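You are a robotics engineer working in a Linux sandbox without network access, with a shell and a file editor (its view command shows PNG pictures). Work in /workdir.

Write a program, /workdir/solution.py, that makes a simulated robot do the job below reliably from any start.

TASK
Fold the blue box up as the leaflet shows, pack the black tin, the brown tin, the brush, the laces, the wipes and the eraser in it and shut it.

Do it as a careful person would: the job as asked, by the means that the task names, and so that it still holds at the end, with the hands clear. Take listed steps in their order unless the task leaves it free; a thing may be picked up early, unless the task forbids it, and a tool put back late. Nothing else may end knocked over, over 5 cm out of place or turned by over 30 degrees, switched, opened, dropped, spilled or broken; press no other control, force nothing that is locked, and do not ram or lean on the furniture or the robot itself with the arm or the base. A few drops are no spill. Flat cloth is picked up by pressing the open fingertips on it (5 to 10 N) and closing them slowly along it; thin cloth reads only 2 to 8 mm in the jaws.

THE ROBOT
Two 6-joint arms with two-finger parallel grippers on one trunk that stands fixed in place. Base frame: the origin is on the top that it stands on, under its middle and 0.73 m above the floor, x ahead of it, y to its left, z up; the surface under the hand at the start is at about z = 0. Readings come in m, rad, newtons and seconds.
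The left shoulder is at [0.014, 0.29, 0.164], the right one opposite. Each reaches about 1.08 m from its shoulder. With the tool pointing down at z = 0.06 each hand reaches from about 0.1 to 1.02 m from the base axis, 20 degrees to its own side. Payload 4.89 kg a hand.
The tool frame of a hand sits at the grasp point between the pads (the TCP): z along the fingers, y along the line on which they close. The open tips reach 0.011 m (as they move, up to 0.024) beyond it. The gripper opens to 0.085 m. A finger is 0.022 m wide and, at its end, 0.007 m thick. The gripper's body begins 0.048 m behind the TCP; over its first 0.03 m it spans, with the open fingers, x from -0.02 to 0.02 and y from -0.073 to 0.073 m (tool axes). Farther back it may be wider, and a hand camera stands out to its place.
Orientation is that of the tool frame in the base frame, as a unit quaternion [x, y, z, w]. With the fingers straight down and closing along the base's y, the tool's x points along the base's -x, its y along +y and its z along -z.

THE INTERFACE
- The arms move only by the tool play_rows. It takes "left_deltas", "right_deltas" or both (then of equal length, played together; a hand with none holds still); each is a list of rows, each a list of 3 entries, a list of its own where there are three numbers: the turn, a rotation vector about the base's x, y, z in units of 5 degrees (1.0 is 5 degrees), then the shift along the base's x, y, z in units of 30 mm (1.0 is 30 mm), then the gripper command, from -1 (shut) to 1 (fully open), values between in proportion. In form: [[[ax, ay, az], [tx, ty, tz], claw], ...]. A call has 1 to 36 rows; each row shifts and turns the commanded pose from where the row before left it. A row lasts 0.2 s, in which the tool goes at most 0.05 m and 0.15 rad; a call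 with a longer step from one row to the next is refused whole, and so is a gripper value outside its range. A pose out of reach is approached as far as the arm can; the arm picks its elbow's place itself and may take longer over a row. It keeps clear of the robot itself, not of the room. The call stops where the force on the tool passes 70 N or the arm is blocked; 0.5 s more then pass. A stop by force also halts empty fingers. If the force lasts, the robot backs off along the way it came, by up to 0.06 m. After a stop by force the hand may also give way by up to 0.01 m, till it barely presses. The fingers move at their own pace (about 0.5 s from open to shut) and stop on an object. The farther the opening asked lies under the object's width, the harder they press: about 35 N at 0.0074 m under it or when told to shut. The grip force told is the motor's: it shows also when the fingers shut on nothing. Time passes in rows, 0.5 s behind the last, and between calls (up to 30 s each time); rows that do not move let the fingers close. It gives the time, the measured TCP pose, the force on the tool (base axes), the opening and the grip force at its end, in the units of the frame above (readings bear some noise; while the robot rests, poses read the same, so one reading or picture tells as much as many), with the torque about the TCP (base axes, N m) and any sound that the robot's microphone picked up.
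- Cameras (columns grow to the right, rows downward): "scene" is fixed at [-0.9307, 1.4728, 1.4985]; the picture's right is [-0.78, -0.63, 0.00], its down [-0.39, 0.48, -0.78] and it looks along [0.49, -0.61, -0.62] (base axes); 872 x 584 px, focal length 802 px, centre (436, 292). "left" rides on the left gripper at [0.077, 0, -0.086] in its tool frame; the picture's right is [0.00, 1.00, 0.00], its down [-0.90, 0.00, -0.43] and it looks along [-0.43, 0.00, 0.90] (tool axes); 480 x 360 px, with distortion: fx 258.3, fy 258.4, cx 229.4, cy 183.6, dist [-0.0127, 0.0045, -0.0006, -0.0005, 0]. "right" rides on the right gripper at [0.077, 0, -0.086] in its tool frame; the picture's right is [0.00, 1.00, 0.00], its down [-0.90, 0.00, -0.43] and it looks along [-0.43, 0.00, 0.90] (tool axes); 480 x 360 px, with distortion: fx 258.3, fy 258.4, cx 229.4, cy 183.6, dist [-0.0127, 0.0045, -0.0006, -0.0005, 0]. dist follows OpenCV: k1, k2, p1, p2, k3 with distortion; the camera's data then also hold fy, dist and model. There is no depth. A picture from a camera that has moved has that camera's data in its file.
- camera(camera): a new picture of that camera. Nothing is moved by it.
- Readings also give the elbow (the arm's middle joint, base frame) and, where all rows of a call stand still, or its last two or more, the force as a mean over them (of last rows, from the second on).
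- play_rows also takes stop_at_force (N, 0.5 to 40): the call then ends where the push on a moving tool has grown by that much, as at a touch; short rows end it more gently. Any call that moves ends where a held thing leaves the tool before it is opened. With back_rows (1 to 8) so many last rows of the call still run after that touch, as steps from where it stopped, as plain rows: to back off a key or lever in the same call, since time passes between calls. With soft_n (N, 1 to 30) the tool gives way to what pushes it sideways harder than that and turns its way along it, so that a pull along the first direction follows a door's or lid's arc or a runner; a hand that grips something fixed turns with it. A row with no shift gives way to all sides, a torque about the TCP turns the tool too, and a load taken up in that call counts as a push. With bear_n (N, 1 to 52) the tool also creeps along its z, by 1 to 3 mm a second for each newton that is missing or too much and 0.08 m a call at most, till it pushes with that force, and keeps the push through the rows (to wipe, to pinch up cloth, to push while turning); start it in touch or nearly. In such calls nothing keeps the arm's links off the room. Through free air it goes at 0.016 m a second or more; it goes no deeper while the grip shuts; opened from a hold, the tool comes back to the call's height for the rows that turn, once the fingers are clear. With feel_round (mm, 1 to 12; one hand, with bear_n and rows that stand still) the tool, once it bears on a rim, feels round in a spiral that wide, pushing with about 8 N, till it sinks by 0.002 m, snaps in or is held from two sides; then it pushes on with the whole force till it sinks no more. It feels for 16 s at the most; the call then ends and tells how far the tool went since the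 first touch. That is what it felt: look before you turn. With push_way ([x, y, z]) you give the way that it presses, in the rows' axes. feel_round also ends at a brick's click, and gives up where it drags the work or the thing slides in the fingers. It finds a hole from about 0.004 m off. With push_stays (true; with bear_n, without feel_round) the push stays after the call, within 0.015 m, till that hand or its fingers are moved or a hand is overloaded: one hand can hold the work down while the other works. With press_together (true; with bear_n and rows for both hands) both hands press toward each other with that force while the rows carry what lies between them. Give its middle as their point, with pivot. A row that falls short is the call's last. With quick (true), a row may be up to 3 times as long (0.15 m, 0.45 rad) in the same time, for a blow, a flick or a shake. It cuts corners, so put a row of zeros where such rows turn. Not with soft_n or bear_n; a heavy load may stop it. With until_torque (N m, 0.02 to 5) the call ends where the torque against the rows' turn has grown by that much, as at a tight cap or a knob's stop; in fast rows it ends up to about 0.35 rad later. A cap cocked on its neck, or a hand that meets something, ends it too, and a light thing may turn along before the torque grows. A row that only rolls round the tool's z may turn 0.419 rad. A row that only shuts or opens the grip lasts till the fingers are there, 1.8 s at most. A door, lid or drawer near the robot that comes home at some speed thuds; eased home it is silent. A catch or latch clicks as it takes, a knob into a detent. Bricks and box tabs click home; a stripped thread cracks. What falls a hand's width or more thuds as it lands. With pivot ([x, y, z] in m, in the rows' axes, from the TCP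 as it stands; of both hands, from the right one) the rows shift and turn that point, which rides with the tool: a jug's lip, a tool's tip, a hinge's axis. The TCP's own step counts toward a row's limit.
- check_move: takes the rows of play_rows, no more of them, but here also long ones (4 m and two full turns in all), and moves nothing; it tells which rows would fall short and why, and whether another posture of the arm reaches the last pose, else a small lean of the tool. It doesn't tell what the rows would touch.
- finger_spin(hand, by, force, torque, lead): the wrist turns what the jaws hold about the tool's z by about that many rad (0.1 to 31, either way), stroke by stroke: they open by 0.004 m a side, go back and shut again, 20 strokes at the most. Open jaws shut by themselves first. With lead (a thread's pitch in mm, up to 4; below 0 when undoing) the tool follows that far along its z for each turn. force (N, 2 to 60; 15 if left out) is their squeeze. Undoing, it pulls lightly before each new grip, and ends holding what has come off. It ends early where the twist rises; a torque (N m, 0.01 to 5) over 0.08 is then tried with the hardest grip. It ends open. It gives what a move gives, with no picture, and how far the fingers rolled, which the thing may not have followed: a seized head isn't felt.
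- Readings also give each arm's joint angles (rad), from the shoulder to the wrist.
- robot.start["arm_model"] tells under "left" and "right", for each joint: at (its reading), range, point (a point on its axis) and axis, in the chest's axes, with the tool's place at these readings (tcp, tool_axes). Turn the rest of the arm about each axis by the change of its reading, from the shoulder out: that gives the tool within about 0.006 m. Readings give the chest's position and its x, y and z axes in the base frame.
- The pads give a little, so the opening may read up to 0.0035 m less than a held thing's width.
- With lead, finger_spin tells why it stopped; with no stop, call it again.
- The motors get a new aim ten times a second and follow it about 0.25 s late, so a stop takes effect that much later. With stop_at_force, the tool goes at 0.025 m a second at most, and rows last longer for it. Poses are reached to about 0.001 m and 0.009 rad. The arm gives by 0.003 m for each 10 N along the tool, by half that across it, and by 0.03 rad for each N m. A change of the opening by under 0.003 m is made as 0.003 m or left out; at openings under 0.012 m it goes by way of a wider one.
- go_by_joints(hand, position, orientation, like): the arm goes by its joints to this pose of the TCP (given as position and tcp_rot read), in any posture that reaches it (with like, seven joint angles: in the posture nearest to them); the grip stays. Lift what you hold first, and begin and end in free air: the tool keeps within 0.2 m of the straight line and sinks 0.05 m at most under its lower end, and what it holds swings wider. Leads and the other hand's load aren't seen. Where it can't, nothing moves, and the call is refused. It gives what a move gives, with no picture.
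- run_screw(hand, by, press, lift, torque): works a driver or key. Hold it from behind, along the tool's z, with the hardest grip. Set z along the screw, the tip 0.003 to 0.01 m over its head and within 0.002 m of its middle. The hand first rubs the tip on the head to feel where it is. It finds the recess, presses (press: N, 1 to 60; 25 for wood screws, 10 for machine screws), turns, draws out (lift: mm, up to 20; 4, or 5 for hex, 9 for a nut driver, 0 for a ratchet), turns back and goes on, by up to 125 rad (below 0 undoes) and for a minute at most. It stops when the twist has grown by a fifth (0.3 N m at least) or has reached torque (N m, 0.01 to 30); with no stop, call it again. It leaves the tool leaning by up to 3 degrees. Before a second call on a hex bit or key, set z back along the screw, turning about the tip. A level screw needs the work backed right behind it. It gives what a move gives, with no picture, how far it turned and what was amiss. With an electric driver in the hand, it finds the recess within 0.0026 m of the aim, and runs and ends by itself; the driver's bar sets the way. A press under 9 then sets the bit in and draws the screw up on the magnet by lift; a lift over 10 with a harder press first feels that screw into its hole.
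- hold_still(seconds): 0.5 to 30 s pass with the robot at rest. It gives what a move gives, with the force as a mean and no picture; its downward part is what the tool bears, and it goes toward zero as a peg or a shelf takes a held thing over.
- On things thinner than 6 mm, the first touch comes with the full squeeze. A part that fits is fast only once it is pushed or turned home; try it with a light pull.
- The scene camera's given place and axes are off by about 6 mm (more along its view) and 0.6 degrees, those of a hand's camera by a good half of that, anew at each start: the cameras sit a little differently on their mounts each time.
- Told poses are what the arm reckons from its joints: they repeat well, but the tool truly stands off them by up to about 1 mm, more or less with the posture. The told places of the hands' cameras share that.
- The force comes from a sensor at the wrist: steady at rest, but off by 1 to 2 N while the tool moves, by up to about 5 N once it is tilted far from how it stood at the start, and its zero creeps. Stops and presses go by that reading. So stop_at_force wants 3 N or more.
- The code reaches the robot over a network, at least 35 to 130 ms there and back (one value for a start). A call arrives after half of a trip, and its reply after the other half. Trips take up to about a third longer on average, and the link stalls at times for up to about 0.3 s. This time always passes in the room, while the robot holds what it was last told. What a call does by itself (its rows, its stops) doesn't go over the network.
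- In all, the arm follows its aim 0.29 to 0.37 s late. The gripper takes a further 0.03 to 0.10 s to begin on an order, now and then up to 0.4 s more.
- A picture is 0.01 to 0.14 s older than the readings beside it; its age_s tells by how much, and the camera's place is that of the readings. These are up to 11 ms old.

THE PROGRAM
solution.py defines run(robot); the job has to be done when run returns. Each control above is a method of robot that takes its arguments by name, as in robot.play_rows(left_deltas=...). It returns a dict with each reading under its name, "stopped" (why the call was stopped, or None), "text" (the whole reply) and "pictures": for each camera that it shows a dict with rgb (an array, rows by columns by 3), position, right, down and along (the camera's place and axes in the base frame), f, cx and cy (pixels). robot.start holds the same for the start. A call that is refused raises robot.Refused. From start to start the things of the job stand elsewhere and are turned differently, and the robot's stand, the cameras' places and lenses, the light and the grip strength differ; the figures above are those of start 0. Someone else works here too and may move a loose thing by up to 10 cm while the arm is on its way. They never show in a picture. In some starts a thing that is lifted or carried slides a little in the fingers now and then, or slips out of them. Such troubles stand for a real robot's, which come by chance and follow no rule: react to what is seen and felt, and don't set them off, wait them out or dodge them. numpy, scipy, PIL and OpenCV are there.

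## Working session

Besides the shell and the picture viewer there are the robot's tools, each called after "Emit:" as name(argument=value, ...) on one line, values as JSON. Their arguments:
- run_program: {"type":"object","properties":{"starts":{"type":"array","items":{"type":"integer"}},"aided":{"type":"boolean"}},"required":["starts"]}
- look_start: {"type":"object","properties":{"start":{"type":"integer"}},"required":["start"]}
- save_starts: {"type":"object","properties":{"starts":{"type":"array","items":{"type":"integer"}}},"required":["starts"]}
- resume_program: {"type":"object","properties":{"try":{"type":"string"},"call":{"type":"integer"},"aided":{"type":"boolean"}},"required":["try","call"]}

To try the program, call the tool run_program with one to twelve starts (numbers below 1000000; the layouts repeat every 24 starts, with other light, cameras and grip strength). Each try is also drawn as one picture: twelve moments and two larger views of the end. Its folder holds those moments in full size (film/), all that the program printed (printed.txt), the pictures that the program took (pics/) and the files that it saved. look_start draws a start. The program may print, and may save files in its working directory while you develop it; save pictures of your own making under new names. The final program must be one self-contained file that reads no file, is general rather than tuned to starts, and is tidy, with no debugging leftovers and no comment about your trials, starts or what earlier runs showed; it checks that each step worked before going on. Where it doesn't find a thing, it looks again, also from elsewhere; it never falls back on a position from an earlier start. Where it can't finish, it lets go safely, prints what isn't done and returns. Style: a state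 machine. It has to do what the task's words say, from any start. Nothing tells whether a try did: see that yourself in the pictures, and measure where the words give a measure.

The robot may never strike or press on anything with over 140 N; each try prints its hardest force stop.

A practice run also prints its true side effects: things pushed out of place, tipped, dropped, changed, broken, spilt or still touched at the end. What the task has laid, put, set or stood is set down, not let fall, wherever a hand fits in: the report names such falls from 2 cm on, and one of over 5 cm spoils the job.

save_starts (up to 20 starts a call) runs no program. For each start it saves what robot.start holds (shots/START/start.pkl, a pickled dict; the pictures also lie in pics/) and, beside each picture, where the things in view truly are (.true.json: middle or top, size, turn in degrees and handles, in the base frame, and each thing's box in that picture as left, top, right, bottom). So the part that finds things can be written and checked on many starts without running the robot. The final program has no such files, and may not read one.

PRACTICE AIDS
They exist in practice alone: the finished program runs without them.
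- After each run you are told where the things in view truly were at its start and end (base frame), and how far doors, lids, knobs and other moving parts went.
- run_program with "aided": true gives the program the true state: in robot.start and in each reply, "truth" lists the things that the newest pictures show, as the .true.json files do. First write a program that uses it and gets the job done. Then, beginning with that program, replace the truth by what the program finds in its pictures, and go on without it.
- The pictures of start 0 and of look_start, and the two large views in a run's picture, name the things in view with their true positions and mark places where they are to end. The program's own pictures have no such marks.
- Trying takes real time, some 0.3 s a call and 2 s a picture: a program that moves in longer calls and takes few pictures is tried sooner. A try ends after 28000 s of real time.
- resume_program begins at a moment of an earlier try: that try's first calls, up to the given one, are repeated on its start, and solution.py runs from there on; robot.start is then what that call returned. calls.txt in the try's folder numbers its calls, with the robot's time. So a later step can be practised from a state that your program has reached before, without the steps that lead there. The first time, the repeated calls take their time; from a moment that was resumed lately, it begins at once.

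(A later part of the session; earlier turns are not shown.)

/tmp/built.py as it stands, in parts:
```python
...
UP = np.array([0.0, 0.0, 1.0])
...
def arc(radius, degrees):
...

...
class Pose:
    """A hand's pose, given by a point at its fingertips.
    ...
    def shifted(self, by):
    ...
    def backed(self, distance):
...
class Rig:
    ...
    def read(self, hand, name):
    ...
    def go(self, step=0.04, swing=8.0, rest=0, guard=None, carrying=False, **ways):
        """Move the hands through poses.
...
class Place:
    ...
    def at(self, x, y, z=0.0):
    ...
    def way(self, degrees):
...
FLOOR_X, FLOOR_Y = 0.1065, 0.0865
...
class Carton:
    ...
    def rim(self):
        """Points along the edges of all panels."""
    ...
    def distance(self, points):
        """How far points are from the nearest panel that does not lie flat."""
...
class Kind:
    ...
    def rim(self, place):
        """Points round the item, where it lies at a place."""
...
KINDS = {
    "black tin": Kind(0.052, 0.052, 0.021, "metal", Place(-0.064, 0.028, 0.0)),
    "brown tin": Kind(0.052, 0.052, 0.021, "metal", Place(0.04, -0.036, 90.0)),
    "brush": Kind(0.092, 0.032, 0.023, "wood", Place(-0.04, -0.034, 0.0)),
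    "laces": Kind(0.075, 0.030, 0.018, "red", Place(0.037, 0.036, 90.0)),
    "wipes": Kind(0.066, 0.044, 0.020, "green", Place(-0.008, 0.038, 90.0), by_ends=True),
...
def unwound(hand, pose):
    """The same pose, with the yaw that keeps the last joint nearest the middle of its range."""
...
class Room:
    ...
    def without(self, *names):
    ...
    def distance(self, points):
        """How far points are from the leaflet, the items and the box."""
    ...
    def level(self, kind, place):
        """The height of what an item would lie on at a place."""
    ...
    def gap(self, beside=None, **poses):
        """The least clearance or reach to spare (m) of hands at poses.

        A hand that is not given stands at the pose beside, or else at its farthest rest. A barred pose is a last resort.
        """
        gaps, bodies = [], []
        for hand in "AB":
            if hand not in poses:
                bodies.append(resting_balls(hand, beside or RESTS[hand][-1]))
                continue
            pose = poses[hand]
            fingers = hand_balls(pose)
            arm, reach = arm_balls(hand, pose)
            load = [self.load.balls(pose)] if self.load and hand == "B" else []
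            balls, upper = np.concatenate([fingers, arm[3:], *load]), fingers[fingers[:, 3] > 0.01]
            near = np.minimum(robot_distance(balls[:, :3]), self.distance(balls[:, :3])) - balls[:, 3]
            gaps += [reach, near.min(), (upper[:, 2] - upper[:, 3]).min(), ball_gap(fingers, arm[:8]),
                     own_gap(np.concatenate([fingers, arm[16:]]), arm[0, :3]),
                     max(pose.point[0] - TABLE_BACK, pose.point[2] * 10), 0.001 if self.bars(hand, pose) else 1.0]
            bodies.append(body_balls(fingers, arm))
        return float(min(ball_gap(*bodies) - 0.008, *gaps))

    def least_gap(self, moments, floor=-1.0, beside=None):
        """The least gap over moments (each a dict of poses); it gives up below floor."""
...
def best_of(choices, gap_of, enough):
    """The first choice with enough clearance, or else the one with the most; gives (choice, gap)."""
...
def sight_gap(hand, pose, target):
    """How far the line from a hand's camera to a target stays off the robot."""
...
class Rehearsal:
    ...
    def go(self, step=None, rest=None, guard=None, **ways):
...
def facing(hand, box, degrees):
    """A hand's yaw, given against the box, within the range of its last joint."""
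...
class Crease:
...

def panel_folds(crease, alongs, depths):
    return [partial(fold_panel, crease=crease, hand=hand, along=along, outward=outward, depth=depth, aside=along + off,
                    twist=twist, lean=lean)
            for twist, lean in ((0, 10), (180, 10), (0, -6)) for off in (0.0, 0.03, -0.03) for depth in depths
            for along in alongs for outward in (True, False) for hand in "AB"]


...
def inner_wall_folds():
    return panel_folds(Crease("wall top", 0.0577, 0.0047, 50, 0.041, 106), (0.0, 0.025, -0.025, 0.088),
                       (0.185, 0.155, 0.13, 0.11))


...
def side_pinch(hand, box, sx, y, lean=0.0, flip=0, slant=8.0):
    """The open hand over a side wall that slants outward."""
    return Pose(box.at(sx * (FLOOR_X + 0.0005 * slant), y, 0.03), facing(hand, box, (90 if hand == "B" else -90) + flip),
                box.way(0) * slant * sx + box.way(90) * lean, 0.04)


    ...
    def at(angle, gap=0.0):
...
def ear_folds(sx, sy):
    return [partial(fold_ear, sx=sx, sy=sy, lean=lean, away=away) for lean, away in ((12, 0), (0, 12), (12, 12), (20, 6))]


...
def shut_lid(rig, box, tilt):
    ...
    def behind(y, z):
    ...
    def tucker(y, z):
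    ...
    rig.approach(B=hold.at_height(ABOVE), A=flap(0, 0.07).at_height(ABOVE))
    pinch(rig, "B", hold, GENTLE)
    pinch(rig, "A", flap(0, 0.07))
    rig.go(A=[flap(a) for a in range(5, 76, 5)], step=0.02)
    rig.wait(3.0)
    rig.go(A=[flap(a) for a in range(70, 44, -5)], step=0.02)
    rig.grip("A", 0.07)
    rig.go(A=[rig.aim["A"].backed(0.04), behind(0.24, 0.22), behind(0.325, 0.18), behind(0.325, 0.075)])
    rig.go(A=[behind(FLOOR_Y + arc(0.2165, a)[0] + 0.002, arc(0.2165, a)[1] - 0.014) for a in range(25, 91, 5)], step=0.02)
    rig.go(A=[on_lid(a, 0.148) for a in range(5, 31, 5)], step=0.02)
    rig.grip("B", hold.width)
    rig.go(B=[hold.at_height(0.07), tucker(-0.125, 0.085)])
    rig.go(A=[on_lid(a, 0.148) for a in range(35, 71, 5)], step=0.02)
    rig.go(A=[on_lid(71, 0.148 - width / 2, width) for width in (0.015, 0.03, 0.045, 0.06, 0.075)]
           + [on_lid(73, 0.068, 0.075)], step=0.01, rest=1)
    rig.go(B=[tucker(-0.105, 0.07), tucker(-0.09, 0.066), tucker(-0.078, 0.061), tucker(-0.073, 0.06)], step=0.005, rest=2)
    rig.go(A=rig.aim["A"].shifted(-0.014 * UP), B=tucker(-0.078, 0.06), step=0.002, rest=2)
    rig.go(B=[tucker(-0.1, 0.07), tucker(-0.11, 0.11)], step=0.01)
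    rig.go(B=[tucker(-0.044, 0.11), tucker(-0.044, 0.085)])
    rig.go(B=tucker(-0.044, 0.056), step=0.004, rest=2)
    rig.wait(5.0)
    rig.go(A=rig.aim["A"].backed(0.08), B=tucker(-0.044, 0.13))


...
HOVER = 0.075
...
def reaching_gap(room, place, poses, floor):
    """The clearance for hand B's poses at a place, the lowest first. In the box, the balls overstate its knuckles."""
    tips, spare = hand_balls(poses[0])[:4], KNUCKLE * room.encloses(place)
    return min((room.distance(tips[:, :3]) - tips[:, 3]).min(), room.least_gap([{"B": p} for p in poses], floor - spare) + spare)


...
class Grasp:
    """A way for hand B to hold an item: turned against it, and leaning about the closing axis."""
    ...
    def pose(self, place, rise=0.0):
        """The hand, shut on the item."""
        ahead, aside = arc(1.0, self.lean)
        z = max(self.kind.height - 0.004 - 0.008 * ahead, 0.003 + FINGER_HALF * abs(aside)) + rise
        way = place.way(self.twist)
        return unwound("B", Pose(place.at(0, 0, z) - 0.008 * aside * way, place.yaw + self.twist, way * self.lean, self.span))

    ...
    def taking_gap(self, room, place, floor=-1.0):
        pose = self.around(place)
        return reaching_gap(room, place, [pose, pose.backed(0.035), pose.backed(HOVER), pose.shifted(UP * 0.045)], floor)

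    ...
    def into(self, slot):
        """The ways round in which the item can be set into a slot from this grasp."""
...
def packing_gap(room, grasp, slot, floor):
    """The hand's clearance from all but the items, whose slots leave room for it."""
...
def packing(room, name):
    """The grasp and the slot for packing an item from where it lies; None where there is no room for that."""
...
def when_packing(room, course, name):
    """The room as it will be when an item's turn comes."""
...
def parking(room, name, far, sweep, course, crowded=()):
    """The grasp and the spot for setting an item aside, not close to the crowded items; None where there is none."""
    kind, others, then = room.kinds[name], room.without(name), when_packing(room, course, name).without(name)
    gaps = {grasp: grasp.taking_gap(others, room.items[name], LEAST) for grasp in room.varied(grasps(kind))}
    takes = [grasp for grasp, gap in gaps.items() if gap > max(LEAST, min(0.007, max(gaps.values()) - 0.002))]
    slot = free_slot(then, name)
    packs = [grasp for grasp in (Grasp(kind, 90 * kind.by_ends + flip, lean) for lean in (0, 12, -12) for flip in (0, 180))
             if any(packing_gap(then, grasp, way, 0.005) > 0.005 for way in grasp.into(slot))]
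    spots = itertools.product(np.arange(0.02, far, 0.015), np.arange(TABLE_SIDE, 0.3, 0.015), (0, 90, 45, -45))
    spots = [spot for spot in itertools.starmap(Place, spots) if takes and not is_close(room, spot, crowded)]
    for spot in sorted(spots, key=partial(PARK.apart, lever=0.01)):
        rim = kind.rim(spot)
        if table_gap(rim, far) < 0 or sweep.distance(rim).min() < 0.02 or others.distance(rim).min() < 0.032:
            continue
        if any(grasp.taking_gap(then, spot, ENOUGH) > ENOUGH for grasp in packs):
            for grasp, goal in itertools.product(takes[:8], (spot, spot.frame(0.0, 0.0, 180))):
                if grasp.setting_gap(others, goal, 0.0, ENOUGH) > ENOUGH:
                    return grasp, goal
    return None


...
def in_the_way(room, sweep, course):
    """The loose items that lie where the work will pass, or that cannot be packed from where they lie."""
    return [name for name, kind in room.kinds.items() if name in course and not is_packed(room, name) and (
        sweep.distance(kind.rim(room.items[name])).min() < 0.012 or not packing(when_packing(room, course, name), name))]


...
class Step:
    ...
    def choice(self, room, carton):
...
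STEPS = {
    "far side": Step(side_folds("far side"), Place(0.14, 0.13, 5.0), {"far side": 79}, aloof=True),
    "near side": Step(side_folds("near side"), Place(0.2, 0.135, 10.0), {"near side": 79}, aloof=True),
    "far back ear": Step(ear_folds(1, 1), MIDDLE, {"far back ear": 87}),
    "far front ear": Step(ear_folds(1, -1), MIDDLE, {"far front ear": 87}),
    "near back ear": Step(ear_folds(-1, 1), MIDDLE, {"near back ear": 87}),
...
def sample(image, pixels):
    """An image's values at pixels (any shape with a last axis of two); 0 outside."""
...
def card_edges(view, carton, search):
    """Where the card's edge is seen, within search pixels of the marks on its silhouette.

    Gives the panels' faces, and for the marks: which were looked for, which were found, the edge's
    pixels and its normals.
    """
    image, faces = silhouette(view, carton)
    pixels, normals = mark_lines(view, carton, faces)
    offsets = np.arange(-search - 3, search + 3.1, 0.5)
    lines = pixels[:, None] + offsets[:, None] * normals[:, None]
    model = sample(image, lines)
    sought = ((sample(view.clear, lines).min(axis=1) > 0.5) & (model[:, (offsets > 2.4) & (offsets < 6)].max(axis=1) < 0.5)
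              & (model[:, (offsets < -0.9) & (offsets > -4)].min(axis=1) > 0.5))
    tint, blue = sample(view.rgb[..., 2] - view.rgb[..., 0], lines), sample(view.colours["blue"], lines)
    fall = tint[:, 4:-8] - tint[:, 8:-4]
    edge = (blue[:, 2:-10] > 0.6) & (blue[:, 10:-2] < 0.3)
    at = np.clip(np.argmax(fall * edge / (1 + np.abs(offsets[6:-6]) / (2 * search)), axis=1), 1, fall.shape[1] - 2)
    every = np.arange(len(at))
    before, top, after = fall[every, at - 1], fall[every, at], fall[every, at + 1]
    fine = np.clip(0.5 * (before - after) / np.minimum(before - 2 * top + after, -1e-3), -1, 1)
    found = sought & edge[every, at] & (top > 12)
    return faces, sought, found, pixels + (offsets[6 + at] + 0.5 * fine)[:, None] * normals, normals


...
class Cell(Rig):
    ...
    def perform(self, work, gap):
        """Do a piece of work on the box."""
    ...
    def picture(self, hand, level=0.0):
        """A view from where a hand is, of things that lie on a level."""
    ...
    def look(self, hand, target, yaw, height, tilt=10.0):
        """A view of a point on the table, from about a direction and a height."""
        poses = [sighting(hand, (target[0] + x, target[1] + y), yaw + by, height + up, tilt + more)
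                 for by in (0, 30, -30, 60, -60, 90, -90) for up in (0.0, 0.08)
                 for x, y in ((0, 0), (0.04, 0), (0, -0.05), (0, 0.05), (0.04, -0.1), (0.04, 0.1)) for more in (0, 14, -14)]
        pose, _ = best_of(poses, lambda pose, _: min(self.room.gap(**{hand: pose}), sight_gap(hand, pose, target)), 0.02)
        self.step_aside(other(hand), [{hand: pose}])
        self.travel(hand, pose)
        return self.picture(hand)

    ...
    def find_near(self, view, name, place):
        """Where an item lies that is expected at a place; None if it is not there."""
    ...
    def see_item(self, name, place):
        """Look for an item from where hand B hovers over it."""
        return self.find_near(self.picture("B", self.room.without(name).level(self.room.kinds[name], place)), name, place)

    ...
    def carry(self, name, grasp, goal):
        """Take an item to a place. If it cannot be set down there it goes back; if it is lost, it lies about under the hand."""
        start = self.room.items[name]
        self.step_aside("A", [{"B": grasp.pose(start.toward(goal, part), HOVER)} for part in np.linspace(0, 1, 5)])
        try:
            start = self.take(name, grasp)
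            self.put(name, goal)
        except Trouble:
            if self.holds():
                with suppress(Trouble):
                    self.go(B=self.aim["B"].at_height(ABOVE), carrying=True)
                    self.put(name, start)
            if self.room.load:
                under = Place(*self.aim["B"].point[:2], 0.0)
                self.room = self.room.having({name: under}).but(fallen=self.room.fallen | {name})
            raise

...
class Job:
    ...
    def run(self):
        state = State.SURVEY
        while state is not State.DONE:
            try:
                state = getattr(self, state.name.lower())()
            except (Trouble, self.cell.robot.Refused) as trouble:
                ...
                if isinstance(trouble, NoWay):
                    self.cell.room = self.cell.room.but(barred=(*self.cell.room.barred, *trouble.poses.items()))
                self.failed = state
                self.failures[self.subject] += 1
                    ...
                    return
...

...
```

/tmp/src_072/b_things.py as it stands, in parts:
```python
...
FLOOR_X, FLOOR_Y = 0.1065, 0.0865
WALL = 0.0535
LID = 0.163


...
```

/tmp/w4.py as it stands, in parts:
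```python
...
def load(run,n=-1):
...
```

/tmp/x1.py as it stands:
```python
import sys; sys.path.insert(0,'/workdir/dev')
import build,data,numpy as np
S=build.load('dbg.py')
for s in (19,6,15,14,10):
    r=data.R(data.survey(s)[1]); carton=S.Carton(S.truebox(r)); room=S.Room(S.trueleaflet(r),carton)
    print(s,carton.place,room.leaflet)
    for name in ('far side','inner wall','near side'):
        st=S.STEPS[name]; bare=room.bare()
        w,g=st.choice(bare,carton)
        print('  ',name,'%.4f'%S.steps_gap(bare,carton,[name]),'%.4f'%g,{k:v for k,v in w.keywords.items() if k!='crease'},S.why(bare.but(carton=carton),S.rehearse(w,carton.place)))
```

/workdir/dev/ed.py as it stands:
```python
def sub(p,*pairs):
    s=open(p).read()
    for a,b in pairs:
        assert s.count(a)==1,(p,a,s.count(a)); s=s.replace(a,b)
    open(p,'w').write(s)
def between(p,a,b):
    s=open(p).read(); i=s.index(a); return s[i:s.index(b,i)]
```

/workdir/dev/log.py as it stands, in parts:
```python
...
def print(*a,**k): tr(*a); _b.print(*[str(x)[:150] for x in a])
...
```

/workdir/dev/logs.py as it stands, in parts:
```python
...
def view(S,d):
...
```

```bash
cd /workdir && python - <<'E'
import sys; sys.path.insert(0,'dev')
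from ed import *
sub('src/d_plans.py',('''def panel_folds(crease, alongs, depths):
    return [partial(fold_panel, crease=crease, hand=hand, along=along, outward=outward, depth=depth, aside=along + off,
                    twist=twist, lean=lean)
            for twist, lean in ((0, 10), (180, 10), (0, -6)) for off in (0.0, 0.03, -0.03) for depth in depths''','''def panel_folds(crease, alongs, depths, offs=(0.0, 0.03, -0.03)):
    return [partial(fold_panel, crease=crease, hand=hand, along=along, outward=outward, depth=depth, aside=along + off,
                    twist=twist, lean=lean)
            for twist, lean in ((0, 10), (180, 10), (0, -6)) for off in offs for depth in depths'''),
('''(0.185, 0.155, 0.13, 0.11))''','''(0.185, 0.155, 0.13, 0.11), (0.0, 0.03, -0.03, -0.05))'''),
('''    return Pose(box.at(sx * (FLOOR_X + 0.0005 * slant), y, 0.03), facing(hand, box, (90 if hand == "B" else -90) + flip),
                box.way(0) * slant * sx + box.way(90) * lean, 0.04)''',
'''    yaw = facing(hand, box, (90 if hand == "B" else -90) + flip)
    return Pose(box.at(sx * (FLOOR_X + 0.0005 * slant), y, 0.03), yaw, box.way(0) * slant * sx + box.way(90) * lean, 0.04)'''.replace(', yaw, box.way(0) * slant * sx + box.way(90) * lean, 0.04)',', yaw,\n                box.way(0) * slant * sx + box.way(90) * lean, 0.04)')),
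('''    return [partial(fold_ear, sx=sx, sy=sy, lean=lean, away=away) for lean, away in ((12, 0), (0, 12), (12, 12), (20, 6))]''',
'''    return [partial(fold_ear, sx=sx, sy=sy, lean=lean, away=away)
            for lean, away in ((12, 0), (0, 12), (12, 12), (20, 6))]'''),
('''    rig.go(A=[behind(FLOOR_Y + arc(0.2165, a)[0] + 0.002, arc(0.2165, a)[1] - 0.014) for a in range(25, 91, 5)], step=0.02)''',
'''    edge = [arc(0.2165, angle) for angle in range(25, 91, 5)]
    rig.go(A=[behind(FLOOR_Y + out + 0.002, up - 0.014) for out, up in edge], step=0.02)'''),
('''    rig.go(B=[tucker(-0.105, 0.07), tucker(-0.09, 0.066), tucker(-0.078, 0.061), tucker(-0.073, 0.06)], step=0.005, rest=2)''',
'''    rig.go(B=[tucker(-0.105, 0.07), tucker(-0.09, 0.066), tucker(-0.078, 0.061), tucker(-0.073, 0.06)],
           step=0.005, rest=2)'''),
('''    return min((room.distance(tips[:, :3]) - tips[:, 3]).min(), room.least_gap([{"B": p} for p in poses], floor - spare) + spare)''',
'''    return min((room.distance(tips[:, :3]) - tips[:, 3]).min(),
               room.least_gap([{"B": pose} for pose in poses], floor - spare) + spare)'''),
('''        return unwound("B", Pose(place.at(0, 0, z) - 0.008 * aside * way, place.yaw + self.twist, way * self.lean, self.span))''',
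'''        point = place.at(0, 0, z) - 0.008 * aside * way
        return unwound("B", Pose(point, place.yaw + self.twist, way * self.lean, self.span))'''),
('''        return reaching_gap(room, place, [pose, pose.backed(0.035), pose.backed(HOVER), pose.shifted(UP * 0.045)], floor)''',
'''        poses = [pose, pose.backed(0.035), pose.backed(HOVER), pose.shifted(UP * 0.045)]
        return reaching_gap(room, place, poses, floor)'''),
('''    packs = [grasp for grasp in (Grasp(kind, 90 * kind.by_ends + flip, lean) for lean in (0, 12, -12) for flip in (0, 180))
             if any(packing_gap(then, grasp, way, 0.005) > 0.005 for way in grasp.into(slot))]''',
'''    packs = [Grasp(kind, 90 * kind.by_ends + flip, lean) for lean in (0, 12, -12) for flip in (0, 180)]
    packs = [grasp for grasp in packs if any(packing_gap(then, grasp, way, 0.005) > 0.005 for way in grasp.into(slot))]'''),
('''        sweep.distance(kind.rim(room.items[name])).min() < 0.012 or not packing(when_packing(room, course, name), name))]''',
'''        sweep.distance(kind.rim(room.items[name])).min() < 0.012
        or not packing(when_packing(room, course, name), name))]'''),
)
sub('src/c_room.py',('''        A hand that is not given stands at the pose beside, or else at its farthest rest. A barred pose is a last resort.
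''','''        A hand that is not given stands at the pose beside, or else at its farthest rest. A barred pose
        is a last resort.
'''))
sub('src/e_sight.py',('''    sought = ((sample(view.clear, lines).min(axis=1) > 0.5) & (model[:, (offsets > 2.4) & (offsets < 6)].max(axis=1) < 0.5)
              & (model''','''    sought = ((sample(view.clear, lines).min(axis=1) > 0.5)
              & (model[:, (offsets > 2.4) & (offsets < 6)].max(axis=1) < 0.5)
              & (model'''))
sub('src/f_cell.py',('''                 for x, y in ((0, 0), (0.04, 0), (0, -0.05), (0, 0.05), (0.04, -0.1), (0.04, 0.1)) for more in (0, 14, -14)]
        pose, _ = best_of(poses, lambda pose, _: min(self.room.gap(**{hand: pose}), sight_gap(hand, pose, target)), 0.02)
''','''                 for x, y in ((0, 0), (0.04, 0), (0, -0.05), (0, 0.05), (0.04, -0.1), (0.04, 0.1))
                 for more in (0, 14, -14)]
        pose, _ = best_of(poses, lambda p, _: min(self.room.gap(**{hand: p}), sight_gap(hand, p, target)), 0.02)
'''),
('''        return self.find_near(self.picture("B", self.room.without(name).level(self.room.kinds[name], place)), name, place)''',
'''        level = self.room.without(name).level(self.room.kinds[name], place)
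        return self.find_near(self.picture("B", level), name, place)'''),
('''        """Take an item to a place. If it cannot be set down there it goes back; if it is lost, it lies about under the hand."""''',
'''        """Take an item to a place.

        If it cannot be set down there it goes back; if it is lost, it lies about under the hand.
        """'''))
sub('src/g_job.py',('''        room = self.cell.room
        self.cell.perform(*STEPS[self.subject].choice(room.without(*(n for n in KINDS if n not in self.left)), room.carton))''',
'''        room = self.cell.room.without(*(name for name in KINDS if name not in self.left))
        self.cell.perform(*STEPS[self.subject].choice(room, room.carton))'''))
s=open('src/a_rig.py').read()
open('src/a_rig.py','w').write('''"""Fold the blue box up as the leaflet shows, pack the six items in it and shut it.

The job is a state machine (class Job, at the end). It surveys the table with the hand cameras, plans
where the box has to lie for each step, sets aside the items that are in the way, and then goes through
the steps: sides, ears, front wall with its tabs, the lid's wings and flap, the items, the lid. Each step
is checked by sight or feel. After a trouble the hands let go, look again and take the step up anew.

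Lengths are in m, angles in degrees, forces in N.
"""
'''+s)
E
OMP_NUM_THREADS=1 python /tmp/x1.py | grep -A2 "^19"; awk 'length>120{print FILENAME":"FNR": "length}' src/*.py
cat > /tmp/unused.py <<'E'
import ast,sys,re
sys.path.insert(0,'/workdir/dev'); import build; build.load()
src=open('/tmp/built.py').read(); t=ast.parse(src)
names=set()
for n in ast.walk(t):
    if isinstance(n,(ast.FunctionDef,ast.ClassDef)): names.add(n.name)
    if isinstance(n,(ast.Import,ast.ImportFrom)): names|={a.asname or a.name for a in n.names}
    if isinstance(n,ast.Name) and isinstance(n.ctx,ast.Store): names.add(n.id)
    if isinstance(n,ast.Attribute) and isinstance(n.ctx,ast.Store): names.add(n.attr)
    if isinstance(n,ast.arg): names.add(n.arg)
print([n for n in sorted(names) if len(re.findall(r'\b%s\b'%n,src))<2]); print(len(src.split('\n')),len(src))
E
python /tmp/unused.py
```

```text
19 Place(x=0.071, y=np.float64(0.211), yaw=28.0) Place(x=np.float64(0.39786721163414657), y=np.float64(0.221410529175149), yaw=np.float64(-5.0))
   far side -0.0629 0.0136 {'hand': 'B', 'along': -0.068, 'outward': True, 'depth': 0.13, 'aside': -0.038000000000000006, 'twist': 0, 'lean': 10} (0.0136, 'AB', '(37, 21)', 19, 24)
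   inner wall 0.0082 0.0082 {'hand': 'B', 'along': 0.0, 'outward': True, 'depth': 0.13, 'aside': -0.05, 'twist': 0, 'lean': -6} (0.0082, 'AB', '(41, 21)', 19, 24)
['LID', 'WALL', 'check', 'decide', 'find', 'give_up', 'park', 'recover']
2303 105521
```

```bash
cd /workdir && python - <<'E'
import sys; sys.path.insert(0,'dev')
from ed import *
sub('src/b_things.py',('WALL = 0.0535\nLID = 0.163\n',''))
E
python /tmp/unused.py; python dev/build.py dbg.py log.py; rm -rf /tmp/src_073; cp -r src /tmp/src_073; df -h /workdir | tail -1; du -sh runs
```

```text
['check', 'decide', 'find', 'give_up', 'park', 'recover']
2301 105495
/dev/vda        252G  4.5G   77G   6% /
3.1G	runs
```

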